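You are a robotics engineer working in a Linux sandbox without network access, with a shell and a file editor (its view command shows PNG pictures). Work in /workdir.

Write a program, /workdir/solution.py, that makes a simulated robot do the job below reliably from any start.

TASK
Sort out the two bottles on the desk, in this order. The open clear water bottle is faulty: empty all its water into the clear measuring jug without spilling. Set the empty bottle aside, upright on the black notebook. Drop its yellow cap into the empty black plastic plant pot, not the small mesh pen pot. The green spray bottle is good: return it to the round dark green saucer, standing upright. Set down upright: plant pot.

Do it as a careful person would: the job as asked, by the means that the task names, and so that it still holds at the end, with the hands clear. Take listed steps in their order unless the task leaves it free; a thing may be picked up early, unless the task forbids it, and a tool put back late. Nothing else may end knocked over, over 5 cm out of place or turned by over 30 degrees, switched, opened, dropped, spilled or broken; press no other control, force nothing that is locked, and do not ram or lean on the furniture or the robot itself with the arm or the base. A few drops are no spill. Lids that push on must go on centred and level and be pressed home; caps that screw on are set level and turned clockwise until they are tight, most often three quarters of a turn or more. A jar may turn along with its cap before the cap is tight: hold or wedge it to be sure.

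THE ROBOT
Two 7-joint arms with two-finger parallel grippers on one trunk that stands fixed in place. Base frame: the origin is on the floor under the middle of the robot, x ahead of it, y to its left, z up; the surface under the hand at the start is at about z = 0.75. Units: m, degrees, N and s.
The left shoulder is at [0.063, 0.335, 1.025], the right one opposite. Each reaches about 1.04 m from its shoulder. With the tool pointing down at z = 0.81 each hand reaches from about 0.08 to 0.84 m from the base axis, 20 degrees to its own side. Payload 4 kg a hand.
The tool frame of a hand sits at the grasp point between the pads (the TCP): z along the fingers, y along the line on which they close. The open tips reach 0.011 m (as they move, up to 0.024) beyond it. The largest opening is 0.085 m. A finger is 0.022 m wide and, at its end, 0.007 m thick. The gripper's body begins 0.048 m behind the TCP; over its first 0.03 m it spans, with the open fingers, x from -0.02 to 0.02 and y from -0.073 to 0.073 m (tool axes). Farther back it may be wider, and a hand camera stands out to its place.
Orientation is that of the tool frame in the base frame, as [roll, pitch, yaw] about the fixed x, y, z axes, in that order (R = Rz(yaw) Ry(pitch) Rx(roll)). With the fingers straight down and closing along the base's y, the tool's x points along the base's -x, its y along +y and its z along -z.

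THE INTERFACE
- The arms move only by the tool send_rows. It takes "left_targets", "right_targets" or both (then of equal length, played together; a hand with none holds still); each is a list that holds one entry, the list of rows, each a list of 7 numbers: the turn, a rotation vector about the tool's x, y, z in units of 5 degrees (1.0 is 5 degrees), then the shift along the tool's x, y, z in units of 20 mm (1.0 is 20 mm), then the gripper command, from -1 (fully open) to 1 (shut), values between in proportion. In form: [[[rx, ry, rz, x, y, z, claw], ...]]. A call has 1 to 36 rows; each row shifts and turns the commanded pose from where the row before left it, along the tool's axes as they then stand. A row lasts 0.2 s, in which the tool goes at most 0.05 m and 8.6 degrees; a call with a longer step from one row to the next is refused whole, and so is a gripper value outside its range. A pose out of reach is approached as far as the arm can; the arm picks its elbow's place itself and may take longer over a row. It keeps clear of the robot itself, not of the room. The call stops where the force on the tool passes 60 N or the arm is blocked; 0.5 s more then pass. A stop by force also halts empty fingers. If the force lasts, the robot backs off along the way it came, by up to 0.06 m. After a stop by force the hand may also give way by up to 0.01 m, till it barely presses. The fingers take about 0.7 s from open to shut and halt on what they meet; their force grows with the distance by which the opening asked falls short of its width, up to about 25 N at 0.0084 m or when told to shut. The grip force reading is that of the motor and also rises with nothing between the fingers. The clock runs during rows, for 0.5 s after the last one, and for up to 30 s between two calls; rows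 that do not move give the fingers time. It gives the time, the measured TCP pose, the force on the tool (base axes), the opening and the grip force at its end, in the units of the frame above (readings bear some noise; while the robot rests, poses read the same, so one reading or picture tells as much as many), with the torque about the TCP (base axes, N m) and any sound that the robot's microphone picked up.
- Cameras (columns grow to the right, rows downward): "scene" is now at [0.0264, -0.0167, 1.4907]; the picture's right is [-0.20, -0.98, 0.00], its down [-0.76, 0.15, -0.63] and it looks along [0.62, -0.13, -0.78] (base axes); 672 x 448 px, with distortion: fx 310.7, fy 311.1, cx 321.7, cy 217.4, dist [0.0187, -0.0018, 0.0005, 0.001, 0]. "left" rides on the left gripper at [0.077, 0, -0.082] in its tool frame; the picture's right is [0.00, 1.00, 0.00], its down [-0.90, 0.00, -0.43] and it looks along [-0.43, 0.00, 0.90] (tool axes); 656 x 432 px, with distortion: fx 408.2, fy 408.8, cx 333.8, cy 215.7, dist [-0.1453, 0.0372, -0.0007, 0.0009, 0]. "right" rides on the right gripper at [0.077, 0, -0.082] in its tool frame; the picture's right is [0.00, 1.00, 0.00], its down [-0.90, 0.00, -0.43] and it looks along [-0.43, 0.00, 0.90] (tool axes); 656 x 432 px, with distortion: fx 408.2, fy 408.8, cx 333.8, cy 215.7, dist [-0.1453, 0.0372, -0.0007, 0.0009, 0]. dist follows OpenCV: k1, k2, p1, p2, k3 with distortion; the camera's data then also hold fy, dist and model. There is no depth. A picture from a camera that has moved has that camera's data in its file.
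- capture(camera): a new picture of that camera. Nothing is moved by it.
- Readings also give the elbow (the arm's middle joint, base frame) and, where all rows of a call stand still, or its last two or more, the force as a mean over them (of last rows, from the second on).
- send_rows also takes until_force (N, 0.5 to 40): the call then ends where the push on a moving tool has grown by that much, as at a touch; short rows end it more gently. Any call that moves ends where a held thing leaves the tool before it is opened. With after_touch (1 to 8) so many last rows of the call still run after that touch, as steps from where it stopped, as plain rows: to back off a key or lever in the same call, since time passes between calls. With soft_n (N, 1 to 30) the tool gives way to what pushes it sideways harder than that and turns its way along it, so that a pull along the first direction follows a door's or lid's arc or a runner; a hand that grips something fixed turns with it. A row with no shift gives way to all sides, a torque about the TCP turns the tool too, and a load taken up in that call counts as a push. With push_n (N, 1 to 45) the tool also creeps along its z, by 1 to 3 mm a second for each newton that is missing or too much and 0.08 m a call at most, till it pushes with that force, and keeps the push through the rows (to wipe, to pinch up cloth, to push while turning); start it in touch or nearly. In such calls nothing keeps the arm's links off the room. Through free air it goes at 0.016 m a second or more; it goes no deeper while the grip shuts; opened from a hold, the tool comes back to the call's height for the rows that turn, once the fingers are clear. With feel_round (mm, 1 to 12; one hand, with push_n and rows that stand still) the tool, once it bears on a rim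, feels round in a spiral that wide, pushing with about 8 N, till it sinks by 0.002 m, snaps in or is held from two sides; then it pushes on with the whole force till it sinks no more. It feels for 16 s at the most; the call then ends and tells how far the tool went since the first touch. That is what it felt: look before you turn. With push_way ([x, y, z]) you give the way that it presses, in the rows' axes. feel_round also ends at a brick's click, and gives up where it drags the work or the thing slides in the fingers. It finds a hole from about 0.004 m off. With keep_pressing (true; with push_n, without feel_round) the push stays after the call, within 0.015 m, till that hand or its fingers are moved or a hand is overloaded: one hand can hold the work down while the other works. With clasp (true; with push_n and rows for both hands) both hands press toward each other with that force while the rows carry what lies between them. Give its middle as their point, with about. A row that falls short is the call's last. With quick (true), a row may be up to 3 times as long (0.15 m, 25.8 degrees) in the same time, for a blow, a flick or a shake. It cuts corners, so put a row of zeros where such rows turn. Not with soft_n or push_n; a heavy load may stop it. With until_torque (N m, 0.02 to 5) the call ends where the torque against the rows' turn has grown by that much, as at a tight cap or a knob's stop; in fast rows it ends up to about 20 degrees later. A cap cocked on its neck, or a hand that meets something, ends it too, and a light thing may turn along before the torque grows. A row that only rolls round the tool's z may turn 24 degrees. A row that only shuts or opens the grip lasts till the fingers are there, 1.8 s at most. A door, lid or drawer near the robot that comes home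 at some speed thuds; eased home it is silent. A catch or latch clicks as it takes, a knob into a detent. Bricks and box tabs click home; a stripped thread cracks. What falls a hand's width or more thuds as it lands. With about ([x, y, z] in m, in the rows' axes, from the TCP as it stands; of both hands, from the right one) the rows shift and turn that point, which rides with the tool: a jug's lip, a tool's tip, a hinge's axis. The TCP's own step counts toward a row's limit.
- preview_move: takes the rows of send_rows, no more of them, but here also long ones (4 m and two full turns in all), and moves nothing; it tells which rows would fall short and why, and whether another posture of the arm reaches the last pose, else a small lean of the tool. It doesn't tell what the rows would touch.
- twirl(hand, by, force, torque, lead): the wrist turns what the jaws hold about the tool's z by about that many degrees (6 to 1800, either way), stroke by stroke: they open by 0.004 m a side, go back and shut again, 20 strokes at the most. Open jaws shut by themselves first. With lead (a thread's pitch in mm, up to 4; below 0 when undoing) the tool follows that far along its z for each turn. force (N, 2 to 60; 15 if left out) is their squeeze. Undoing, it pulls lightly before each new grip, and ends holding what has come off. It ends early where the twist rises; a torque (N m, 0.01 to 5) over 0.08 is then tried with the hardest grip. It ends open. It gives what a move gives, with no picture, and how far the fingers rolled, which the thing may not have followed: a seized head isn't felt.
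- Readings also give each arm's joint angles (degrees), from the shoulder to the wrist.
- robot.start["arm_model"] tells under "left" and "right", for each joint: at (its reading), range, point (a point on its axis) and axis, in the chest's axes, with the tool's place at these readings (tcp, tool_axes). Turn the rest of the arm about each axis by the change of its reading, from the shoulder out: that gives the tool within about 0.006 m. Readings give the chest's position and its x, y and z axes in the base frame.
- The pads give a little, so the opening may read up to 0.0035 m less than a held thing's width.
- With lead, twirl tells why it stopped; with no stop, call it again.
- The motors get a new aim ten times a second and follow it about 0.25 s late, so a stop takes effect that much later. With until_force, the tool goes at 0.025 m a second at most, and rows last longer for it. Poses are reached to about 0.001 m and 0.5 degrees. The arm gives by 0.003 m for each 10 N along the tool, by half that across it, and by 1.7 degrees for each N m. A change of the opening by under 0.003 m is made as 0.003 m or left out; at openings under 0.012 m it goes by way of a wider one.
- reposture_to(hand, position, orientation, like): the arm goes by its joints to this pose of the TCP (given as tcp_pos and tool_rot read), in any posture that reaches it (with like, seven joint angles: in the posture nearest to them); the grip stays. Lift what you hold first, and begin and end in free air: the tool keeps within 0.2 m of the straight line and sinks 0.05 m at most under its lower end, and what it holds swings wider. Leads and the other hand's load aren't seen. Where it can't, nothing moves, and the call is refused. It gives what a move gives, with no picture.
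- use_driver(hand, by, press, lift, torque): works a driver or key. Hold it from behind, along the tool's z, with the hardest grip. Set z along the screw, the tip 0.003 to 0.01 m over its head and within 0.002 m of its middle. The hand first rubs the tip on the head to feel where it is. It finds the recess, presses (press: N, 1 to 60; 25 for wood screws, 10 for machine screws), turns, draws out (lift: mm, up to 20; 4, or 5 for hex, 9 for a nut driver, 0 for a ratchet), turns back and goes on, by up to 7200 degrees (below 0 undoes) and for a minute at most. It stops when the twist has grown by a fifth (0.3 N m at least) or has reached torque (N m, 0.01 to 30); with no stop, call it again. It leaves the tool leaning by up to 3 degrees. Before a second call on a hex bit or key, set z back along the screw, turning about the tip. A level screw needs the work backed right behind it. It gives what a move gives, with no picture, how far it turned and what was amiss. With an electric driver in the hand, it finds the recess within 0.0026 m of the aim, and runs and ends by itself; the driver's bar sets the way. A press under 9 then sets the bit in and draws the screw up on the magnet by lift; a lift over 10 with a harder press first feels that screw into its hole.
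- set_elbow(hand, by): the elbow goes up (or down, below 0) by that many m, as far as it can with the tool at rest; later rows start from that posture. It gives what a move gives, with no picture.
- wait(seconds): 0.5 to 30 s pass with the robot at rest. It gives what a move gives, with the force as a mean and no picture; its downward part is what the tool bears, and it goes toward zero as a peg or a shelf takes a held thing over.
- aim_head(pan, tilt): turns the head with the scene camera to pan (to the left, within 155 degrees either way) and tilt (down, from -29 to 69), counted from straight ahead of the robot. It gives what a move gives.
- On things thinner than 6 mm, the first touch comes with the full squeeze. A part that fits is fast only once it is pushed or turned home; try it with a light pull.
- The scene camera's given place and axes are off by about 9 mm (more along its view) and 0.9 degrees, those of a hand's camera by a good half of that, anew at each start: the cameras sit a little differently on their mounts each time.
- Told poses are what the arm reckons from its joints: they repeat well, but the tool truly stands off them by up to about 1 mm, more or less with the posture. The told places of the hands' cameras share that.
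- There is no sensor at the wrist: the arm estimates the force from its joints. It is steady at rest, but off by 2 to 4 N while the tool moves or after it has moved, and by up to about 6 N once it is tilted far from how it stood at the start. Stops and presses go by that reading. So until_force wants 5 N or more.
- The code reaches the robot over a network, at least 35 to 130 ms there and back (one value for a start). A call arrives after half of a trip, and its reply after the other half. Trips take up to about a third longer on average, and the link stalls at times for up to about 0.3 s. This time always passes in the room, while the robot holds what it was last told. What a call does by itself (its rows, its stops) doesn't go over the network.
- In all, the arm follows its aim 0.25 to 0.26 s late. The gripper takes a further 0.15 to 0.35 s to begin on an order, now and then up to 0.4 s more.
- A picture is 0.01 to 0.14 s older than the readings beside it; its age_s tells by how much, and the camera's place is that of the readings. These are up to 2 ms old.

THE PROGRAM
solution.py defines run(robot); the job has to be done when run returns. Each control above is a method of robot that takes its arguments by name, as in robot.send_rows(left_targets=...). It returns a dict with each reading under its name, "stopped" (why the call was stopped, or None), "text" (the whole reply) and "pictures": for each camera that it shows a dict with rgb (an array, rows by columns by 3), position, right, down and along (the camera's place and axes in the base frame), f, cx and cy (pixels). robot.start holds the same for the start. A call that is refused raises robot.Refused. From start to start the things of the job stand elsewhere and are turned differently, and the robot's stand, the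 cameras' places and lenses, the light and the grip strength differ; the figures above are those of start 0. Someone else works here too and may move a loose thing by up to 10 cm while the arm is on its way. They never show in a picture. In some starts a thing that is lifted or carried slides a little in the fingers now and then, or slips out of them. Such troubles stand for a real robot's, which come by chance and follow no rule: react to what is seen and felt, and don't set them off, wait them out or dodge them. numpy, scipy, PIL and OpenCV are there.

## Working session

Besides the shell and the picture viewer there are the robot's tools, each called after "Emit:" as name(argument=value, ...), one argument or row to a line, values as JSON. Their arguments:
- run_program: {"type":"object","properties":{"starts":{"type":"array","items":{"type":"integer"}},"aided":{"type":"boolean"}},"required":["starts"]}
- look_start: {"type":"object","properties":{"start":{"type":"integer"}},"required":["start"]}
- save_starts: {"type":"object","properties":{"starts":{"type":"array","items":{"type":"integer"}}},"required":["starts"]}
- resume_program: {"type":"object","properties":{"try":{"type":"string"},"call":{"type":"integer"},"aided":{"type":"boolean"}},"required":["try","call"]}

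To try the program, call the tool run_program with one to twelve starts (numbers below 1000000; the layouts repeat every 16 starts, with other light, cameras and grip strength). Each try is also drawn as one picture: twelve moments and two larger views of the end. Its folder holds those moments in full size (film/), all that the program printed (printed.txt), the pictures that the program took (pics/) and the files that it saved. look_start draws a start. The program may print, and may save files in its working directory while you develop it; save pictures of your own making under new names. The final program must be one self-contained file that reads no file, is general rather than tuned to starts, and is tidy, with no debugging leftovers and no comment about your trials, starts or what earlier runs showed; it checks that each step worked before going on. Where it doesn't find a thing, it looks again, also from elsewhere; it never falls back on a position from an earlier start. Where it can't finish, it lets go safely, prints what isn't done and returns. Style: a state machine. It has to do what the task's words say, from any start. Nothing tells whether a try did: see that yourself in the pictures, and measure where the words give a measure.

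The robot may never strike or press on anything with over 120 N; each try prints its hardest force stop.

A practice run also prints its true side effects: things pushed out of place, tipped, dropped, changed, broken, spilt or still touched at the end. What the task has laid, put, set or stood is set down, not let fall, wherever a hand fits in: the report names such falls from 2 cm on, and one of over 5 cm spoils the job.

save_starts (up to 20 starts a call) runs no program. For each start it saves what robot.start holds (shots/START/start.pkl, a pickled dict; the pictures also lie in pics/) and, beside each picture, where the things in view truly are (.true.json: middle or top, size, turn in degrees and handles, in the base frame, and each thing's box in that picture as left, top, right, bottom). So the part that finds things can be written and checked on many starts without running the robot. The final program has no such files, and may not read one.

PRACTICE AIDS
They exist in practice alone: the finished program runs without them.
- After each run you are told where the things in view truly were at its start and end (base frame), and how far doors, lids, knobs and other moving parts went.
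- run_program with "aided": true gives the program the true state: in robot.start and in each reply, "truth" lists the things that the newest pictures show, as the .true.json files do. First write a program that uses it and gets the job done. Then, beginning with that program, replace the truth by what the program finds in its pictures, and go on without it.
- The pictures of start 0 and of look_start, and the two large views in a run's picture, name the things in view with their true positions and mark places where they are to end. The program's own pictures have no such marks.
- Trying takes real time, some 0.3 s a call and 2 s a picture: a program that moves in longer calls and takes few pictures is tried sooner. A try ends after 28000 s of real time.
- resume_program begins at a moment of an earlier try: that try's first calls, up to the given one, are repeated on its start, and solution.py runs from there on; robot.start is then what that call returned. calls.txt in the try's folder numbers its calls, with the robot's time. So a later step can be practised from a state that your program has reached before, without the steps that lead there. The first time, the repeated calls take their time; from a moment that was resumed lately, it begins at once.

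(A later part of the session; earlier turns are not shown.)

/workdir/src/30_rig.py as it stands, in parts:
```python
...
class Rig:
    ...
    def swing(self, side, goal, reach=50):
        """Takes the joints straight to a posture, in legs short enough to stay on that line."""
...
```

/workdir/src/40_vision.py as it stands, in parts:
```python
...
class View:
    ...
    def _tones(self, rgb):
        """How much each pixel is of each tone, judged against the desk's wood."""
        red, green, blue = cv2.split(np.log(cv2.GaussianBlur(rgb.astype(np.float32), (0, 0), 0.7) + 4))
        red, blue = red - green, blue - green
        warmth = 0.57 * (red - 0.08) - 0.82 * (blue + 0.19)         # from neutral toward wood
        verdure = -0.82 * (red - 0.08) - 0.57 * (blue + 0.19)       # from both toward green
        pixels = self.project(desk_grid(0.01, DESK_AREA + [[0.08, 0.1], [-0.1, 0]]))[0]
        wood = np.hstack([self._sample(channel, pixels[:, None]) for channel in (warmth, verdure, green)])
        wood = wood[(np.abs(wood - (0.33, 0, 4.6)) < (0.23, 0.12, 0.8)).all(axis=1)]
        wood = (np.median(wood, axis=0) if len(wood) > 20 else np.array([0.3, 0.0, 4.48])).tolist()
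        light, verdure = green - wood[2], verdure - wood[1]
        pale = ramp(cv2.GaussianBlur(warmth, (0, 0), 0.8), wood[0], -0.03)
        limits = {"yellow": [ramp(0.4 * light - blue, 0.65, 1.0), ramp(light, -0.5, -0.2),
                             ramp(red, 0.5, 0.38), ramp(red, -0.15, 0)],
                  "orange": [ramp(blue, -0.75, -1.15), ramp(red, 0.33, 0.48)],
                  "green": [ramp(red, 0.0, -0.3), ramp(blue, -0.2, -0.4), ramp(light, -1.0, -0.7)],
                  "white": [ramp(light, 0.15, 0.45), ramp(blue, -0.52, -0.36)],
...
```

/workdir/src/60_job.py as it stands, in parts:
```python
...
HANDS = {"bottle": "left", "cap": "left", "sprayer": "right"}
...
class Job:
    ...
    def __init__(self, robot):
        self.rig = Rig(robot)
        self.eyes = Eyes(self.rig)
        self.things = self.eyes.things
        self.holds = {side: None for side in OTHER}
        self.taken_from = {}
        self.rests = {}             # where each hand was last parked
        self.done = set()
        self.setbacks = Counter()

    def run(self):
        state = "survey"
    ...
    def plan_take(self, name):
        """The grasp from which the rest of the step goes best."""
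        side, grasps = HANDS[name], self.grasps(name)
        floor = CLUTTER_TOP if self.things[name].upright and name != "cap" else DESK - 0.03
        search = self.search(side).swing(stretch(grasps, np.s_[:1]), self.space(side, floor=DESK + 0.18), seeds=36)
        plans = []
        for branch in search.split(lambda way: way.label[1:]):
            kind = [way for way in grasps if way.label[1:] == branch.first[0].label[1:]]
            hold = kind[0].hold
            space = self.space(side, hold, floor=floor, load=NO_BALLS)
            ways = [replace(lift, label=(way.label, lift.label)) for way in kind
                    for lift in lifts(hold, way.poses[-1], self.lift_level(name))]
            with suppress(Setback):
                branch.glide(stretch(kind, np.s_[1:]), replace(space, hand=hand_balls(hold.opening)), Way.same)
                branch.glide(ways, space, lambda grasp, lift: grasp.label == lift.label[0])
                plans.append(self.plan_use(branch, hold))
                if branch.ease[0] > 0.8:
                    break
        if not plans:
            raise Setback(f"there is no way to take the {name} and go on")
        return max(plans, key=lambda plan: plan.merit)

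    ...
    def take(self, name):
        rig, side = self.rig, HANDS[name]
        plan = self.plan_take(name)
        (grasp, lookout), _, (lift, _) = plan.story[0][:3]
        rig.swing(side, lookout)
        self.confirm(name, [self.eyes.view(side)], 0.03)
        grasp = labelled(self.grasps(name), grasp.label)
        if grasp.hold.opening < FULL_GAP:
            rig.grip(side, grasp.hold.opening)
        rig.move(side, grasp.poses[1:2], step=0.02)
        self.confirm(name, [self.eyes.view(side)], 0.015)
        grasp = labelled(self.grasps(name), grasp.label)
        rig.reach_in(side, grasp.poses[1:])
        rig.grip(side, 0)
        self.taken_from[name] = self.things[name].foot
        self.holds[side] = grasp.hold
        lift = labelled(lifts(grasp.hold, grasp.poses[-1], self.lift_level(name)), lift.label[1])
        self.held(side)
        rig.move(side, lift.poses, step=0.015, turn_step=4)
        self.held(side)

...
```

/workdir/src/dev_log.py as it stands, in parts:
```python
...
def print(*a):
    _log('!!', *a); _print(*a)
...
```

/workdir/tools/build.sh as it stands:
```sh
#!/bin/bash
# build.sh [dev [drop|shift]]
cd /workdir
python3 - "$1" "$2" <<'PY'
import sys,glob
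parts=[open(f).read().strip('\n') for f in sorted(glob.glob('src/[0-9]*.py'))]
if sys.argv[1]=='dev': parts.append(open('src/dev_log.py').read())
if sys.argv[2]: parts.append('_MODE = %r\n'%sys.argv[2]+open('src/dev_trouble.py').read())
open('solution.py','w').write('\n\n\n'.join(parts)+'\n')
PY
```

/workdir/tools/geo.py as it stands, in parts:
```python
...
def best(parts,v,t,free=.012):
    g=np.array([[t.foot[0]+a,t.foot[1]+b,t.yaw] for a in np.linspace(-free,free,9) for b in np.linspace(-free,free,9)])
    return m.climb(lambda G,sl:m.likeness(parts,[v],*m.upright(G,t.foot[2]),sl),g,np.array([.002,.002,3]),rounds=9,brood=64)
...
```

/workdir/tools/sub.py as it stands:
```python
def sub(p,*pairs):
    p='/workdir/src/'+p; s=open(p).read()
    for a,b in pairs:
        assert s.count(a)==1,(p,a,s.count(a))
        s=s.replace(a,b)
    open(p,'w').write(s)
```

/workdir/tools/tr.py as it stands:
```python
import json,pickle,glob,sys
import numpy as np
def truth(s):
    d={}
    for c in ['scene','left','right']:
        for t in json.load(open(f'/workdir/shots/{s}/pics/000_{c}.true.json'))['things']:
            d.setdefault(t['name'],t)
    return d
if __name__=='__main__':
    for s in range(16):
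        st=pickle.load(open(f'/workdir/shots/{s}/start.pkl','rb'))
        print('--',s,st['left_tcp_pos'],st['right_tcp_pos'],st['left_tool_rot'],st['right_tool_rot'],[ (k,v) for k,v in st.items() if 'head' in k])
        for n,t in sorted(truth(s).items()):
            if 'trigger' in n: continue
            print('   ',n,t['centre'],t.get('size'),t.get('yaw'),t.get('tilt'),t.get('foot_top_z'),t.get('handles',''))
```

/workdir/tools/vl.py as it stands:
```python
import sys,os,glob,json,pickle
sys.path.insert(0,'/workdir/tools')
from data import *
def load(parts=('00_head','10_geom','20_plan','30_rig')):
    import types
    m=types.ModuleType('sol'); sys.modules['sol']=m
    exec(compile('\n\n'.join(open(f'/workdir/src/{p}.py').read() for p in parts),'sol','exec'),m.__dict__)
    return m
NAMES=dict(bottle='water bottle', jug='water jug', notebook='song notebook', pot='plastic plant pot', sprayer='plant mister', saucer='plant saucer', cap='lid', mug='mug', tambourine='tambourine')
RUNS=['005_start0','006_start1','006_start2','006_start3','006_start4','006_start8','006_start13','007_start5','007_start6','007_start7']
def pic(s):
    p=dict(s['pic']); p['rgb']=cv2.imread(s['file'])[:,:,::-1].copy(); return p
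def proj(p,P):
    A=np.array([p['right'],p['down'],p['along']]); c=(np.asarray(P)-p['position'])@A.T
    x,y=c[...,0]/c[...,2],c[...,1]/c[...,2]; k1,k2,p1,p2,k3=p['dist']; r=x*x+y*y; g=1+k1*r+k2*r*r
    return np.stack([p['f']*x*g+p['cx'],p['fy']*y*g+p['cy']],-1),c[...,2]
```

```bash
cd /workdir && cat > /tmp/q.py <<'E'
import pickle,numpy as np,collections
O=pickle.load(open('/tmp/wood.pkl','rb')); np.set_printoptions(precision=2,suppress=True,linewidth=200)
def old(w):
    w=w[(np.abs(w-(0.33,0,4.6))<(0.23,0.12,0.8)).all(1)]
    return (np.median(w,0) if len(w)>20 else np.array([.3,0,4.48])),len(w)
R=collections.defaultdict(list)
for r,k,c,st,w in O: R[r,c].append((k,st,*old(w),w))
allm=[]
for (r,c),L in R.items():
    big=[e for e in L if e[3]>800]
    med=np.median([e[2] for e in big],0); allm.append(med)
    for k,st,e,n,w in L:
        if (np.abs(e-med)>(0.06,0.03,0.3)).any(): print(r,c,k,st,n,len(w),e,med,np.percentile(w[(np.abs(w-(0.33,0,4.6))<(0.23,0.12,0.8)).all(1)][:,2],[10,25,50,75,90]) if n>20 else '')
print(np.percentile(allm,[0,5,50,95,100],axis=0))
E=np.array([old(w)[0] for *_,w in O]); print(np.percentile(E,[0,.5,5,50,95,99.5,100],axis=0))
E
python3 /tmp/q.py | tail -70
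```

```text
012_start13 left 25 survey 78 143 [ 0.23 -0.03  4.45] [ 0.31 -0.    4.4 ] [4.36 4.41 4.45 4.51 4.54]
012_start13 right 5 pour 1223 3053 [ 0.21 -0.04  4.55] [ 0.28 -0.03  4.45] [4.32 4.45 4.55 4.63 4.71]
012_start13 right 8 pour 1217 3042 [ 0.21 -0.04  4.47] [ 0.28 -0.03  4.45] [4.25 4.37 4.47 4.54 4.63]
012_start13 right 33 take_sprayer 1072 1504 [ 0.36 -0.01  4.31] [ 0.28 -0.03  4.45] [4.07 4.19 4.31 4.4  4.48]
012_start13 right 34 take_sprayer 544 994 [ 0.36 -0.01  4.26] [ 0.28 -0.03  4.45] [4.01 4.15 4.26 4.37 4.59]
012_start13 right 38 take_sprayer 1326 2183 [ 0.34 -0.01  4.39] [ 0.28 -0.03  4.45] [4.11 4.25 4.39 4.52 4.64]
012_start13 right 39 take_sprayer 465 1050 [ 0.34 -0.01  4.39] [ 0.28 -0.03  4.45] [4.1  4.22 4.39 4.49 4.62]
012_start13 right 43 take_sprayer 1339 2150 [ 0.35 -0.01  4.34] [ 0.28 -0.03  4.45] [4.08 4.2  4.34 4.46 4.58]
012_start13 right 44 take_sprayer 415 965 [ 0.34 -0.01  4.35] [ 0.28 -0.03  4.45] [4.08 4.19 4.35 4.47 4.59]
012_start13 right 48 take_sprayer 1373 2063 [ 0.35 -0.01  4.36] [ 0.28 -0.03  4.45] [4.09 4.21 4.36 4.47 4.6 ]
012_start13 right 49 take_sprayer 391 934 [ 0.34 -0.01  4.24] [ 0.28 -0.03  4.45] [4.02 4.12 4.24 4.39 4.54]
012_start13 right 53 take_sprayer 1395 2061 [ 0.35 -0.01  4.35] [ 0.28 -0.03  4.45] [4.08 4.22 4.35 4.45 4.58]
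012_start13 right 54 take_sprayer 398 933 [ 0.35 -0.01  4.2 ] [ 0.28 -0.03  4.45] [3.98 4.08 4.2  4.36 4.5 ]
012_start13 right 58 take_sprayer 1385 2027 [ 0.36 -0.01  4.34] [ 0.28 -0.03  4.45] [4.09 4.22 4.34 4.44 4.56]
012_start13 right 59 take_sprayer 375 889 [ 0.36 -0.01  4.17] [ 0.28 -0.03  4.45] [3.98 4.07 4.17 4.3  4.45]
012_start13 right 63 take_sprayer 1380 2003 [ 0.36 -0.01  4.32] [ 0.28 -0.03  4.45] [4.09 4.22 4.32 4.42 4.52]
012_start13 right 64 take_sprayer 421 942 [ 0.35 -0.01  4.32] [ 0.28 -0.03  4.45] [4.1  4.2  4.32 4.44 4.56]
012_start14 left 14 stand_bottle 1136 2269 [ 0.19 -0.01  4.54] [ 0.26 -0.02  4.58] [4.35 4.47 4.54 4.61 4.66]
012_start14 right 30 take_sprayer 967 1174 [ 0.29 -0.03  4.45] [ 0.21 -0.05  4.65] [4.17 4.33 4.45 4.53 4.63]
012_start14 right 31 take_sprayer 660 800 [ 0.29 -0.03  4.53] [ 0.21 -0.05  4.65] [4.2  4.4  4.53 4.61 4.67]
012_start14 right 34 survey 600 789 [ 0.28 -0.04  4.49] [ 0.21 -0.05  4.65] [4.18 4.37 4.49 4.57 4.64]
012_start14 right 37 stand_sprayer 20 115 [0.3  0.   4.48] [ 0.21 -0.05  4.65] 
012_start15 left 6 pour 1123 2079 [ 0.24 -0.03  4.57] [ 0.32 -0.01  4.55] [4.21 4.4  4.57 4.67 4.74]
012_start15 right 9 stand_bottle 878 2556 [ 0.18 -0.06  4.81] [ 0.27 -0.04  4.78] [4.17 4.54 4.81 4.95 5.02]
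012_start15 right 15 stand_bottle 907 2347 [ 0.18 -0.06  4.86] [ 0.27 -0.04  4.78] [4.17 4.61 4.86 4.95 5.04]
012_start15 right 44 stand_sprayer 916 1417 [ 0.34 -0.03  4.63] [ 0.27 -0.04  4.78] [4.48 4.55 4.63 4.7  4.79]
012_start3 left 6 pour 1100 1944 [ 0.28 -0.03  4.42] [ 0.36 -0.04  4.47] [4.16 4.31 4.42 4.49 4.56]
012_start3 left 9 survey 1104 1945 [ 0.28 -0.03  4.47] [ 0.36 -0.04  4.47] [4.21 4.36 4.47 4.55 4.62]
012_start3 right 45 stand_sprayer 927 1545 [0.28 0.   4.38] [ 0.2  -0.02  4.47] [4.16 4.3  4.38 4.45 4.54]
012_start7 left 6 pour 1583 2666 [ 0.24 -0.01  4.56] [0.31 0.01 4.51] [4.26 4.42 4.56 4.66 4.72]
012_start7 left 9 survey 1580 2668 [ 0.24 -0.    4.49] [0.31 0.01 4.51] [4.2  4.36 4.49 4.58 4.65]
012_start7 left 12 pour 1257 2762 [ 0.2  -0.    4.58] [0.31 0.01 4.51] [4.27 4.44 4.58 4.67 4.75]
012_start7 left 16 stand_bottle 574 1229 [ 0.22 -0.02  4.65] [0.31 0.01 4.51] [4.45 4.56 4.65 4.71 4.78]
012_start7 right 11 pour 1776 3135 [ 0.22 -0.02  4.58] [ 0.28 -0.01  4.57] [4.31 4.46 4.58 4.68 4.78]
012_start7 right 14 pour 1698 3143 [ 0.22 -0.02  4.65] [ 0.28 -0.01  4.57] [4.36 4.53 4.65 4.75 4.84]
012_start7 right 32 take_sprayer 1033 1128 [0.4  0.01 4.45] [ 0.28 -0.01  4.57] [4.2  4.33 4.45 4.64 5.35]
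012_start7 right 33 take_sprayer 568 649 [0.4  0.02 4.36] [ 0.28 -0.01  4.57] [4.08 4.21 4.36 5.2  5.25]
012_start7 right 37 take_sprayer 1800 2384 [0.41 0.01 4.51] [ 0.28 -0.01  4.57] [4.26 4.4  4.51 4.6  4.67]
012_start7 right 38 take_sprayer 1087 1682 [0.42 0.01 4.43] [ 0.28 -0.01  4.57] [4.17 4.31 4.43 4.51 4.64]
012_start8 left 21 take_cap 1261 1572 [ 0.21 -0.    4.7 ] [0.29 0.02 4.59] [4.53 4.63 4.7  4.77 4.83]
012_start8 left 26 take_cap 569 839 [ 0.21 -0.    4.72] [0.29 0.02 4.59] [4.38 4.57 4.72 4.79 4.86]
012_start8 left 27 drop_cap 932 1963 [ 0.2  -0.01  4.7 ] [0.29 0.02 4.59] [4.43 4.6  4.7  4.76 4.82]
012_start8 left 28 drop_cap 1232 2045 [ 0.2  -0.01  4.72] [0.29 0.02 4.59] [4.52 4.64 4.72 4.79 4.84]
012_start9 left 24 take_cap 683 926 [ 0.21 -0.01  4.55] [0.29 0.01 4.47] [4.3  4.45 4.55 4.64 4.7 ]
012_start9 left 25 drop_cap 957 2037 [ 0.21 -0.02  4.52] [0.29 0.01 4.47] [4.29 4.41 4.52 4.58 4.65]
012_start9 left 26 drop_cap 1376 2143 [ 0.21 -0.02  4.56] [0.29 0.01 4.47] [4.32 4.48 4.56 4.64 4.7 ]
012_start9 right 39 take_sprayer 1118 1566 [0.29 0.02 4.43] [ 0.2  -0.    4.53] [4.2  4.34 4.43 4.5  4.59]
012_start9 right 40 take_sprayer 295 664 [0.27 0.02 4.34] [ 0.2  -0.    4.53] [4.1  4.22 4.34 4.49 4.6 ]
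012_start9 right 44 take_sprayer 1099 1557 [0.29 0.01 4.43] [ 0.2  -0.    4.53] [4.21 4.34 4.43 4.5  4.59]
012_start9 right 45 take_sprayer 290 651 [0.27 0.02 4.36] [ 0.2  -0.    4.53] [4.09 4.23 4.36 4.5  4.61]
012_start9 right 49 take_sprayer 1140 1566 [0.28 0.01 4.47] [ 0.2  -0.    4.53] [4.23 4.38 4.47 4.56 4.64]
012_start9 right 54 take_sprayer 1103 1543 [0.28 0.01 4.39] [ 0.2  -0.    4.53] [4.17 4.31 4.39 4.48 4.56]
012_start9 right 59 take_sprayer 1058 1476 [0.28 0.02 4.42] [ 0.2  -0.    4.53] [4.19 4.34 4.42 4.5  4.59]
013_start9 right 3 take_sprayer 1143 1606 [0.29 0.02 4.4 ] [ 0.22 -0.    4.55] [4.17 4.31 4.4  4.47 4.55]
013_start9 right 8 take_sprayer 1217 1661 [0.29 0.02 4.43] [ 0.22 -0.    4.55] [4.2  4.34 4.43 4.51 4.6 ]
013_start9 right 13 take_sprayer 1211 1639 [0.28 0.01 4.43] [ 0.22 -0.    4.55] [4.2  4.34 4.43 4.51 4.59]
013_start9 right 18 take_sprayer 1193 1618 [0.28 0.01 4.49] [ 0.22 -0.    4.55] [4.25 4.4  4.49 4.57 4.64]
014_start13 right 2 survey 2272 4828 [ 0.25 -0.04  4.52] [ 0.31 -0.03  4.43] [4.28 4.41 4.52 4.64 4.7 ]
[[ 0.17 -0.06  4.33]
 [ 0.21 -0.05  4.37]
 [ 0.31 -0.02  4.51]
 [ 0.39  0.01  4.66]
 [ 0.43  0.02  4.78]]
[[ 0.13 -0.08  4.17]
 [ 0.17 -0.06  4.24]
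 [ 0.2  -0.05  4.34]
 [ 0.3  -0.02  4.5 ]
 [ 0.4   0.02  4.68]
 [ 0.43  0.03  4.85]
 [ 0.47  0.06  5.31]]
```

```bash
cd /workdir && cat > /tmp/q.py <<'E'
import pickle,numpy as np,collections
O=pickle.load(open('/tmp/wood.pkl','rb')); np.set_printoptions(precision=2,suppress=True,linewidth=200)
def est(w,c=4.6,h=0.8):
    w=w[(np.abs(w-(0.33,0,c))<(0.23,0.12,h)).all(1)]
    return (np.median(w,0) if len(w)>20 else np.array([.3,0,4.48]))
E=np.array([est(w) for *_,w in O])
for c,h in ((4.45,0.65),(4.4,0.6),(4.45,0.6)):
    N=np.array([est(w,c,h) for *_,w in O]); print(c,h); print(np.percentile(N,[0,.5,5,50,95,99.5,100],axis=0).T); print(np.percentile(N-E,[0,.5,5,50,95,99.5,100],axis=0).T)
for (r,k,c,st,w),e,n in zip(O,E,N):
    if e[2]>4.85: print(r,k,c,st,e,n,np.histogram(w[(np.abs(w-(0.33,0,4.6))<(0.23,0.12,1.2)).all(1)][:,2],np.arange(3.8,5.7,.1))[0])
E
python3 /tmp/q.py | tail -70
```

```text
4.45 0.65
[[ 0.16  0.17  0.2   0.31  0.4   0.43  0.47]
 [-0.08 -0.07 -0.05 -0.02  0.01  0.02  0.03]
 [ 4.17  4.23  4.33  4.5   4.68  4.82  4.93]]
[[-0.   -0.    0.    0.    0.01  0.03  0.26]
 [-0.05 -0.01 -0.   -0.    0.    0.    0.  ]
 [-0.82 -0.07 -0.02 -0.    0.    0.    0.  ]]
4.4 0.6
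[[ 0.16  0.17  0.2   0.31  0.4   0.44  0.47]
 [-0.08 -0.07 -0.05 -0.02  0.01  0.02  0.03]
 [ 4.17  4.22  4.33  4.5   4.68  4.81  4.89]]
[[-0.   -0.    0.    0.    0.01  0.03  0.26]
 [-0.05 -0.01 -0.   -0.    0.    0.    0.  ]
 [-0.82 -0.07 -0.02 -0.    0.    0.    0.  ]]
4.45 0.6
[[ 0.16  0.17  0.2   0.31  0.4   0.43  0.47]
 [-0.08 -0.07 -0.05 -0.02  0.01  0.02  0.03]
 [ 4.17  4.22  4.33  4.5   4.68  4.82  4.92]]
[[-0.   -0.   -0.    0.    0.01  0.03  0.26]
 [-0.05 -0.01 -0.   -0.    0.    0.    0.  ]
 [-0.82 -0.07 -0.02  0.    0.    0.01  0.02]]
007_start6 9 left stand_bottle [ 0.21 -0.03  4.85] [ 0.21 -0.03  4.85] [ 0  0  1  1  2  0  3  3  1 10 34 11  3  1  0  0  0  0  0]
007_start6 14 left take_cap [ 0.2  -0.02  4.93] [ 0.2  -0.03  4.92] [  8  16  11   6   4  11  19  25  30  81 203 385 210  43   2   0   0   0   0]
007_start6 15 left take_cap [ 0.23 -0.02  4.85] [ 0.23 -0.02  4.85] [ 16   4   9   7  17  22  20  20  24 105 143 151  86   6   0   0   0   0   0]
007_start6 16 left drop_cap [ 0.27 -0.01  4.88] [ 0.27 -0.01  4.86] [  1   7   5   6  11  10  12  47  65 198 216 268 181  30   2   0   0   0   0]
007_start6 17 left drop_cap [ 0.24 -0.01  4.9 ] [ 0.25 -0.02  4.88] [  3   4   4   5   5  18  30  49  79 257 280 384 299  64   0   1   0   0   0]
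012_start11 34 right take_sprayer [0.13 0.05 5.29] [0.4  0.01 4.47] [  1   1   3   6   5  17  36  15  11  12  13   2   2   2  19 123   0   0   0]
012_start11 39 right take_sprayer [0.14 0.05 5.28] [0.39 0.01 4.47] [  1   1   6   3   6  18  33  16  12  11  13   1   2   2  30 113   0   0   0]
012_start11 44 right take_sprayer [0.13 0.05 5.31] [0.39 0.01 4.5 ] [  2   2   2   4   4  13  26  18   9  12  11   4   2   2   7 124  12   0   0]
012_start11 49 right take_sprayer [0.34 0.03 4.88] [0.39 0.01 4.49] [  1   1   3   8  10  13  35  21  10  14  14   2   3   0   5 117  20   0   0]
012_start11 52 right survey [0.16 0.06 5.18] [0.39 0.01 4.41] [  0   0   0   0  11  49  42   8   7   7   2   3   2  26 115   8   0   0   0]
012_start12 29 right survey [ 0.29 -0.03  4.88] [ 0.29 -0.03  4.88] [ 19   6   8   9   2  10  10  17 103 240 444 442 154  35  12   0   0   0   0]
012_start15 15 right stand_bottle [ 0.18 -0.06  4.86] [ 0.19 -0.06  4.84] [ 58  18  10   7   7  23  51  49  70  85 165 229 111  23   1   0   0   0   0]
```

```bash
cd /workdir && cat src/20_plan.py; cat tools/sub.py; cat tools/fake.py | head -80
```

```text
# ---------------------------------------------------------------- planning

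CAMERA_PLACE = np.array([0.077, 0.0, -0.082])
CAMERA_LEAN = 25.5
FULL_GAP = 0.085


def fingertip(gap):
    """How far the tips reach beyond the TCP at that opening."""
    return 0.024 - 0.013 * (gap / FULL_GAP) ** 2


def hand_balls(gap):
    """The gripper with its camera as balls in the tool frame."""
    balls = [(0.081, 0, -0.097, 0.021), (0.063, 0, -0.153, 0.02), (-0.043, 0, -0.1, 0.023)]
    balls += [(0, 0, -depth, 0.042) for depth in (0.12, 0.16, 0.2, 0.24)]
    for side in (-1, 1):
        balls += [(0, side * (gap / 2 + 0.004), 0.004, 0.011),
                  (0, side * (gap / 2 + 0.012), -0.028, 0.02),
                  (0, side * (0.04 + gap / 6), -0.07, 0.021),
                  (0, side * 0.018, -0.072, 0.024),
                  (0.063, side * 0.03, -0.153, 0.02)]
    return np.array(balls, float)


class ArmModel:
    """An arm's kinematics, for many postures at once."""

    COMFORT = np.radians([15, 12, 15, 5, 15, 10, 15])   # wanted slack to each joint's ends

    def __init__(self, model, chest):
        self.zero = np.radians(model["at"])
        self.low, self.high = np.radians(model["range"]).T
        self.low[3] = np.radians(8)     # a straight elbow is singular
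        self.axes = np.array(model["axis"], float)
        self.axes /= np.linalg.norm(self.axes, axis=1, keepdims=True)
        self.skew = np.cross(np.eye(3), self.axes[:, None])
        points = np.vstack([model["point"], model["tcp"]]) + chest
        self.base, self.links = points[0], np.diff(points, axis=0)
        self.tool = Rotation.from_matrix(np.transpose(model["tool_axes"])).as_matrix()

    def forward(self, q):
        """The tool's position and axes, and each joint's point and axis."""
        angle = (q - self.zero)[..., None, None]
        turns = np.eye(3) + np.sin(angle) * self.skew + (1 - np.cos(angle)) * (self.skew @ self.skew)
        points, axes = np.empty(q.shape + (3,)), np.empty(q.shape + (3,))
        at, frame = self.base, np.eye(3)
        for joint in range(7):
            frame = frame @ turns[:, joint]
            points[:, joint], axes[:, joint] = at, frame @ self.axes[joint]
            at = at + frame @ self.links[joint]
        return at, frame @ self.tool, points, axes

    def follow(self, q, position, axes, rounds=2, damping=0.01):
        """Goes to a pose by the least joint motion, as the arm does; also tells the miss."""
        for _ in range(rounds):
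            at, frame, points, joint_axes = self.forward(q)
            twist = Rotation.from_matrix(axes @ np.swapaxes(frame, 1, 2)).as_rotvec()
            error = np.hstack([position - at, twist])
            columns = np.concatenate([np.cross(joint_axes, at[:, None] - points), joint_axes], axis=2)
            normal = np.swapaxes(columns, 1, 2) @ columns + damping ** 2 * np.eye(6)
            change = (columns @ np.linalg.solve(normal, error[..., None]))[..., 0]
            change /= np.maximum(1, np.abs(change).max(axis=1, keepdims=True) / 0.5)
            q = np.clip(q + change, self.low, self.high)
        return q, np.linalg.norm(error, axis=1)

    def postures(self, poses, near, seeds):
        """Assorted postures that reach the poses, each with the number of its pose."""
        which = np.repeat(np.arange(len(poses)), seeds)
        q = np.random.default_rng(0).uniform(0.85 * self.low, 0.85 * self.high, (len(which), 7))
        q[::3] = near + 0.4 * (q[::3] - near)
        q[::seeds] = near
        position, axes = (np.array(part)[which] for part in zip(*poses))
        q, miss = self.follow(q, position, axes, rounds=30, damping=0.03)
        return q[miss < 0.001], which[miss < 0.001]

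    def slack(self, q):
        """How far the tightest joint is from its end, 1 being comfortable."""
        return (np.minimum(q - self.low, self.high - q) / self.COMFORT).min(axis=1)

    @staticmethod
    def link_balls(points):
        """Upper arm, forearm and wrist as balls."""
        shoulder, elbow, wrist = points[:, 1:2], points[:, 3:4], points[:, 5:6]
        share = np.linspace(0.25, 1, 4)[:, None]
        centres = np.concatenate([shoulder + share * (elbow - shoulder), elbow + share * (wrist - elbow)], axis=1)
        return np.concatenate([centres, np.full(centres.shape[:2] + (1,), 0.055)], axis=2)


@dataclass
class Space:
    """What a moving arm has to keep clear of, and the shape of its hand."""
    columns: np.ndarray         # upright cylinders: x, y, radius, top
    others: np.ndarray          # balls of the robot's other arm
    hand: np.ndarray            # balls in the tool frame
    load: np.ndarray            # balls of the held thing in the tool frame
    floor: float = CLUTTER_TOP
    wanted: float = 0.025       # the clearance that counts as comfortable

    BOUNDS = np.array([[-0.3, -0.9], [1.0, 0.9]])
    TRUNK = np.array([[0.0, 0.0, 0.08, 1.6]])

    @staticmethod
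    def _from_columns(balls, columns):
        offset = balls[:, :, None, :2] - columns[:, :2]
        across = np.hypot(offset[..., 0], offset[..., 1]) - columns[:, 2]
        above = balls[:, :, None, 2] - columns[:, 3]
        distance = np.where((across > 0) & (above > 0), np.hypot(across, above), np.maximum(across, above))
        return (distance - balls[:, :, None, 3]).min(axis=(1, 2), initial=1.0)

    def room(self, position, axes, points):
        """The least clearance of each posture, 1 being comfortable."""
        hand, links = placed(self.hand, position, axes), ArmModel.link_balls(points)
        near = np.concatenate([hand, placed(self.load, position, axes)], axis=1)
        close = np.minimum(self._from_columns(near, self.columns),
                           (hand[..., 2] - hand[..., 3]).min(axis=1) - self.floor + self.wanted / 2)
        coarse = np.concatenate([links, near[:, ::3]], axis=1)
        gaps = np.linalg.norm(coarse[:, :, None, :3] - self.others[:, :3], axis=3)
        wide = np.min([(gaps - coarse[:, :, None, 3] - self.others[:, 3]).min(axis=(1, 2)) - 0.02,
                       self._from_columns(links, self.columns),
                       self._from_columns(coarse, self.TRUNK),
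                       links[..., 2].min(axis=1) - 0.055 - CLUTTER_TOP,
                       (coarse[..., :2] - self.BOUNDS[0]).min(axis=(1, 2)),
                       (self.BOUNDS[1] - coarse[..., :2]).min(axis=(1, 2))], axis=0)
        return np.minimum(close / self.wanted, wide / 0.06)

    def lift_needed(self, pose, margin):
        """How far the pose has to rise to pass above everything, floor included."""
        balls = placed(np.vstack([self.hand, self.load]), *pose)
        reach = balls[:, 3:] + margin
        across = np.linalg.norm(balls[:, None, :2] - self.columns[:, :2], axis=2) - self.columns[:, 2]
        rise = self.columns[:, 3] + np.sqrt(np.maximum(reach ** 2 - np.maximum(across, 0) ** 2, 0))
        over = np.where(across < reach, rise, -np.inf).max(axis=1, initial=-np.inf)
        return float((np.maximum(over, self.floor + balls[:, 3]) - balls[:, 2]).max())


@dataclass
class Way:
    """One way to do a stage: the poses to pass, and how unwelcome it is."""
    poses: list
    cost: float = 0.0
    label: object = None

    def same(self, other):
        return self.label == other.label


class Search:
    """Beam search through stages of ways, played on the arm's model."""

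    WIDTH = 48

    def __init__(self, arm, q):
        self.arm = arm
        self.q = q[None]
        self.ease = np.ones(1)      # the least slack or clearance met so far
        self.cost = np.zeros(1)
        self.story = [[]]           # (way, posture at its end) for each stage

    def swing(self, ways, space, seeds=40):
        """A stage in which the joints go straight to any posture at a way's only pose."""
        start = self.q[0]
        q, which = self.arm.postures([way.poses[0] for way in ways], start, seeds)
        ease = self.arm.slack(q)
        if len(q):
            for share in np.linspace(0, 1, 13)[1:]:
                ease = np.minimum(ease, space.room(*self.arm.forward(start + share * (q - start))[:3]))
        travel = np.abs(q - start).max(axis=1, initial=0)
        return self._keep(ways, np.zeros(len(q), int), which, q, ease, 0.08 * travel, len(q))

    def glide(self, ways, space, onward=None):
        """A stage of straight tool moves; onward(last way, way) says which may follow which."""
        pairs = [(parent, number) for parent, story in enumerate(self.story) for number, way in enumerate(ways)
                 if onward is None or onward(story[-1][0], way)]
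        parents, which = np.array(pairs, int).reshape(-1, 2).T
        q, ease, travel = self.q[parents], np.ones(len(pairs)), np.zeros(len(pairs))
        pose = self.arm.forward(q)[:2]
        for key in zip(*(way.poses for way in ways)) if pairs else ():
            end = tuple(np.array(part)[which] for part in zip(*key))
            for position, axes in between(pose, end, 0.04, 10):
                moved, _ = self.arm.follow(q, position, axes)
                at, frame, points, _ = self.arm.forward(moved)
                jump = np.abs(moved - q).max(axis=1)
                astray = np.linalg.norm(at - position, axis=1) + 0.1 * np.abs(frame - axes).max(axis=(1, 2))
                ease = np.min([ease, self.arm.slack(moved), space.room(at, frame, points),
                               2 - astray / 0.002, 3 - jump / 0.25], axis=0)
                q, travel = moved, travel + jump
            pose = end
        return self._keep(ways, parents, which, q, ease, 0.02 * travel, self.WIDTH)

    def _keep(self, ways, parents, which, q, ease, cost, width):
        ease = np.minimum(ease, self.ease[parents])
        cost = cost + self.cost[parents] + np.array([way.cost for way in ways])[which]
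        order = np.argsort(cost - ease)
        order = order[ease[order] > 0.05]
        _, first = np.unique(np.c_[which[order], np.round(q[order] / 0.35)], axis=0, return_index=True)
        order = order[np.sort(first)[:width]]
        if not len(order):
            raise Setback("there is no clear way for the arm")
        self.story = [self.story[parents[i]] + [(ways[which[i]], q[i])] for i in order]
        self.q, self.ease, self.cost = q[order], ease[order], cost[order]
        return self

    def split(self, kind):
        """One search for each kind of first way, the most promising first."""
        kinds = [kind(story[0][0]) for story in self.story]
        for chosen in dict.fromkeys(kinds):
            part, rows = copy(self), [row for row, each in enumerate(kinds) if each == chosen]
            part.story = [self.story[row] for row in rows]
            part.q, part.ease, part.cost = self.q[rows], self.ease[rows], self.cost[rows]
            yield part

    @property
    def merit(self):
        return self.ease[0] - self.cost[0]

    @property
    def first(self):
        """The best story's first way, and the posture at its end."""
        return self.story[0][0]
def sub(p,*pairs):
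    p='/workdir/src/'+p; s=open(p).read()
    for a,b in pairs:
        assert s.count(a)==1,(p,a,s.count(a))
        s=s.replace(a,b)
    open(p,'w').write(s)
"""kinematic stand-in for the robot with true things, to debug planning offline.  fake.py MODE N..."""
import sys,pickle,os,time,glob; sys.path.insert(0,'/workdir/tools')
import numpy as np
from scipy.spatial.transform import Rotation as Rot
from tr import truth
import vl
m=vl.load([os.path.basename(f)[:-3] for f in sorted(glob.glob('/workdir/src/[0-9]*.py'))])
def world(n):
    T=truth(n); W={}
    for k,name in vl.NAMES.items():
        t=T.get(name)
        if t: W[k]=m.Thing(np.array([*t['centre'][:2],.75])+{'jug':-0.0165,'sprayer':0.0095,'mug':-0.019}.get(k,0)*m.heading(t['yaw']),m.turn(m.UP,t['yaw']))
    W.setdefault('cap',m.Thing(np.array([.62,.42,.75])))
    W.setdefault('mug',m.Thing(W['notebook'].foot+[0,-.2,0]))
    return W
RAD=dict(bottle=.04,jug=.09,notebook=.11,pot=.07,sprayer=.05,saucer=.1,cap=.02,mug=.06,tambourine=.105)
class Fake:
    class Refused(Exception): pass
    def __init__(s,n,mode):
        s.rng=np.random.default_rng(n); n%=16
        s.start=pickle.load(open(f'/workdir/shots/{n}/start.pkl','rb')); s.W=world(n); s.mode=mode
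        s.st={k:v for k,v in s.start.items() if k!='pictures'}; s.st['stopped']=None
        s.arm={h:m.ArmModel(s.start['arm_model'][h],np.array(s.start['chest position'])) for h in('left','right')}
        s.q={h:np.radians(s.start[h+'_joint angles']) for h in s.arm}; s.held={}; s.rows=0; s.log=[]; s.claw={h:-1 for h in s.arm}
        if mode=='move':
            for k in ('bottle','jug','notebook','pot','sprayer','saucer','cap'):
                if s.rng.random()<.4:
                    for _ in range(50):
                        f=s.W[k].foot+s.rng.uniform(.05,.1)*m.heading(s.rng.uniform(0,360))
                        if .43+RAD[k]*.7<f[0]<.9-RAD[k]*.5 and all(m.apart(f,t.foot)>RAD[k]+RAD[j] for j,t in s.W.items() if j!=k): s.W[k].foot=f; break
    def pose(s,h):
        p,R,_,_=s.arm[h].forward(s.q[h][None]); return p[0],R[0]
    def out(s,stopped=None):
        for h in s.arm:
            p,R=s.pose(h); s.st[h+'_tcp_pos']=p.round(4).tolist(); s.st[h+'_tool_rot']=Rot.from_matrix(R).as_euler('xyz',degrees=True).tolist(); s.st[h+'_joint angles']=np.degrees(s.q[h]).tolist()
            if h in s.held: s.W[s.held[h].name]=s.held[h].thing((p,R))
        return dict(s.st,stopped=stopped)
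    def send_rows(s,left_targets=None,right_targets=None,until_force=None,**k):
        h='left' if left_targets else 'right'; p,R=s.pose(h)
        for r in (left_targets or right_targets)[0]:
            assert np.linalg.norm(r[3:6])<=2.5 and np.linalg.norm(r[:3])<=1.72,r
            p=p+R@np.array(r[3:6])*0.02; R=R@Rot.from_rotvec(np.array(r[:3])*5,degrees=True).as_matrix()
            s.q[h]=s.arm[h].follow(s.q[h][None],p,R,4)[0][0]; s.st['t']+=0.2
            if r[6]!=s.claw[h]:
                s.claw[h]=r[6]; s.st[h+'_finger_gap']=0.0425*(1-r[6]); s.out()
                was=s.held.pop(h,None)
                if r[6]==1:
                    for k in ('bottle','cap','sprayer'):
                        H=m.Hold.of(k,s.W[k],(p,R),dict(bottle=.0615,cap=.0315,sprayer=.024 if s.W[k].upright else .079)[k])
                        if np.linalg.norm(H.balls()[:,:3],axis=1).min()<.035: s.held[h]=H; s.st[h+'_finger_gap']=H.gap; s.rows=0
            if h in s.held:
                H=s.held[h]; t=H.thing((p,R)); s.rows+=1
                if until_force and t.foot[2]<s.eyes.support(t.foot[None])[0]: return s.out('touch')
                if s.mode==H.name and not until_force and ('pour' in s.job.done or H.name!='bottle'):
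                  s.cnt=getattr(s,'cnt',0)+1; s.when=getattr(s,'when',s.rng.integers(3,14))
                  if s.cnt==s.when:
                    del s.held[h]; s.st[h+'_finger_gap']=0.
                    for _ in range(200):
                        yaw=s.rng.uniform(0,360); f=t.foot+s.rng.normal(size=3)*.05; f[2]=.75+(m.LOOKS[H.name].lies or [[0]])[0][0]
                        T=m.Thing(f,Rot.from_euler('ZYZ',[yaw,90,s.rng.choice([90,-90])],degrees=True).as_matrix() if H.name!='cap' else np.eye(3))
                        if all(.46<T.at(z)[0]<.88 and all(m.apart(T.at(z),o.foot)>.035+RAD[j] for j,o in s.W.items() if j not in (H.name,'saucer','notebook','cap')) for z in (0,.07,.14,.21)): break
                    s.W[H.name]=T; s.log.append('drop %s yaw %d'%(f[:2].round(2),yaw)); return s.out('left the tool')
        return s.out()
    def reposture_to(s,hand,like,**k): s.st['t']+=2.5; s.q[hand]=np.radians(like); return s.out()
    def aim_head(s,**k): return s.out()
    def wait(s,**k): return s.out()
class Eyes(m.Eyes):
    def __init__(s,rig): s.rig=rig; s.things={}; s.hunch=np.array([.6,.3,.75]); rig.robot.eyes=s
    def view(s,c): return None
    def all_views(s): return [None]*3
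    def find(s,name,views,reach=None):
        W=s.rig.robot.W
        if name not in W or name=='cap' and s.cap_in_pot(0): return None
        t=W[name]; s.things[name]=m.Thing(t.foot.copy(),t.axes.copy()); return s.things[name]
    def cap_in_pot(s,v): W=s.rig.robot.W; return m.apart(W['cap'].foot,W['pot'].foot)<.04
    def as_held(s,hold,pose,views): return hold
    def water_came(s,a,b): return True
m.Eyes=Eyes
if __name__=='__main__':
    for n in map(int,sys.argv[2:]):
```

```bash
cd /workdir && python3 - <<'E'
import sys; sys.path.insert(0,'tools')
from sub import sub
sub('40_vision.py',("(0.33, 0, 4.6)) < (0.23, 0.12, 0.8))","(0.33, 0, 4.45)) < (0.23, 0.12, 0.6))"))
sub('60_job.py',
("""        self.setbacks = Counter()
""","""        self.setbacks = Counter()
        self.attempts = Counter()   # at each kind of grasp
"""),
('''        """The grasp from which the rest of the step goes best."""
        side, grasps = HANDS[name], self.grasps(name)
''','''        """The grasp from which the rest of the step goes best; a kind that was tried twice gives way to others."""
        side = HANDS[name]
        grasps = [replace(way, cost=way.cost + 0.3 * (self.attempts[name, way.label[1:]] // 2))
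                  for way in self.grasps(name)]
'''),
("""        rig.swing(side, lookout)
""","""        self.attempts[name, grasp.label[1:]] += 1
        rig.swing(side, lookout)
"""))
E
awk 'length > 120 {print FILENAME": "FNR": "length}' src/[0-9]*.py; python3 /tmp/p.py >/dev/null; export OMP_NUM_THREADS=1; (python3 tools/fake.py none 0 1 2 3 4 5 6 7 > /tmp/f1 2>&1 &  python3 tools/fake.py none 8 9 10 11 12 13 14 15 > /tmp/f2 2>&1; wait); cat /tmp/f1 /tmp/f2
```

```text
0 t153 cpu15 bot (-115,25) (-150,0) 0.82 | cap (40,90) 20 0.92 | spr (0,0,70,False) 75 1.00
1 t139 cpu19 bot (-55,25) (-150,0) 0.79 | cap (-60,90) -80 1.00 | spr (0,180,50,True) -60 1.00
2 t147 cpu18 bot (-60,25) (-75,0) 0.76 | cap (-80,90) -120 0.93 | spr (0,180,70,True) -60 1.00
3 t152 cpu19 bot (-10,25) (-75,0) 0.50 | cap (-100,90) -140 1.00 | spr (0,0,50,True) -30 1.00
4 t146 cpu20 bot (-35,32) (-75,0) 0.95 | cap (-120,90) -140 1.00 | spr (0,180,70,False) 105 1.00
5 t145 cpu17 bot (-50,25) (-60,180) 0.91 | cap (-80,90) -80 1.00 | spr (0,0,90,False) 105 1.00
6 t151 cpu17 bot (-50,25) (-75,0) 0.91 | cap (-100,90) -140 1.00 | spr (0,0,70,False) 75 1.00
7 t158 cpu13 bot (-25,25) (-165,0) 0.24 | cap (0,90) -20 1.00 | spr (0,0,70,False) 30 1.00
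8 t139 cpu11 bot (-60,25) (-105,0) 0.94 | cap (-60,90) -60 1.00 | spr (-35,0,50,True) -30 1.00
9 t141 cpu14 bot (-60,25) (-90,0) 0.96 | cap (-60,90) -100 1.00 | spr (0,180,50,True) -75 1.00
10 t148 cpu22 bot (-30,25) (-60,0) 0.72 | cap (-120,66) -180 0.71 | spr (-24,0,50,True) 0 1.00
11 t148 cpu14 bot (-35,25) (-135,180) 0.89 | cap (-80,90) -120 1.00 | spr (0,180,50,False) 15 1.00
12 t137 cpu14 bot (-50,25) (-120,180) 0.91 | cap (-40,90) -80 1.00 | spr (0,180,50,True) -60 1.00
13 t142 cpu21 bot (-70,25) (-60,180) 0.86 | cap (-100,78) -60 0.95 | spr (0,0,70,False) 60 1.00
14 t153 cpu27 bot (-50,25) (-90,0) 0.93 | cap (-20,90) -60 0.87 | spr (0,180,70,False) 0 1.00
15 t146 cpu18 bot (5,25) (-75,0) 0.96 | cap (-40,90) -40 1.00 | spr (0,180,50,True) -45 1.00
```

```bash
cd /workdir && tools/build.sh && python3 - <<'E'
import ast,re,collections
s=open('solution.py').read(); t=ast.parse(s)
names=collections.Counter(re.findall(r'[A-Za-z_]\w*',s))
defs=set()
for n in ast.walk(t):
    if isinstance(n,(ast.FunctionDef,ast.ClassDef)): defs.add(n.name)
    if isinstance(n,ast.Name) and isinstance(n.ctx,ast.Store): defs.add(n.id)
    if isinstance(n,ast.alias): defs.add(n.asname or n.name)
    if isinstance(n,ast.Attribute) and isinstance(n.ctx,ast.Store): defs.add(n.attr)
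print([d for d in defs if names[d]<2])
for f in ast.walk(t):
    if isinstance(f,ast.FunctionDef):
        st={n.id for n in ast.walk(f) if isinstance(n,ast.Name) and isinstance(n.ctx,ast.Store)}|{a.arg for a in f.args.args}
        ld={n.id for n in ast.walk(f) if isinstance(n,ast.Name) and isinstance(n.ctx,ast.Load)}
        u=st-ld-{'_','self'}
        if u: print(f.name,u)
print(len(s.splitlines()))
E
tools/build.sh dev
```

```text
[]
1513
```

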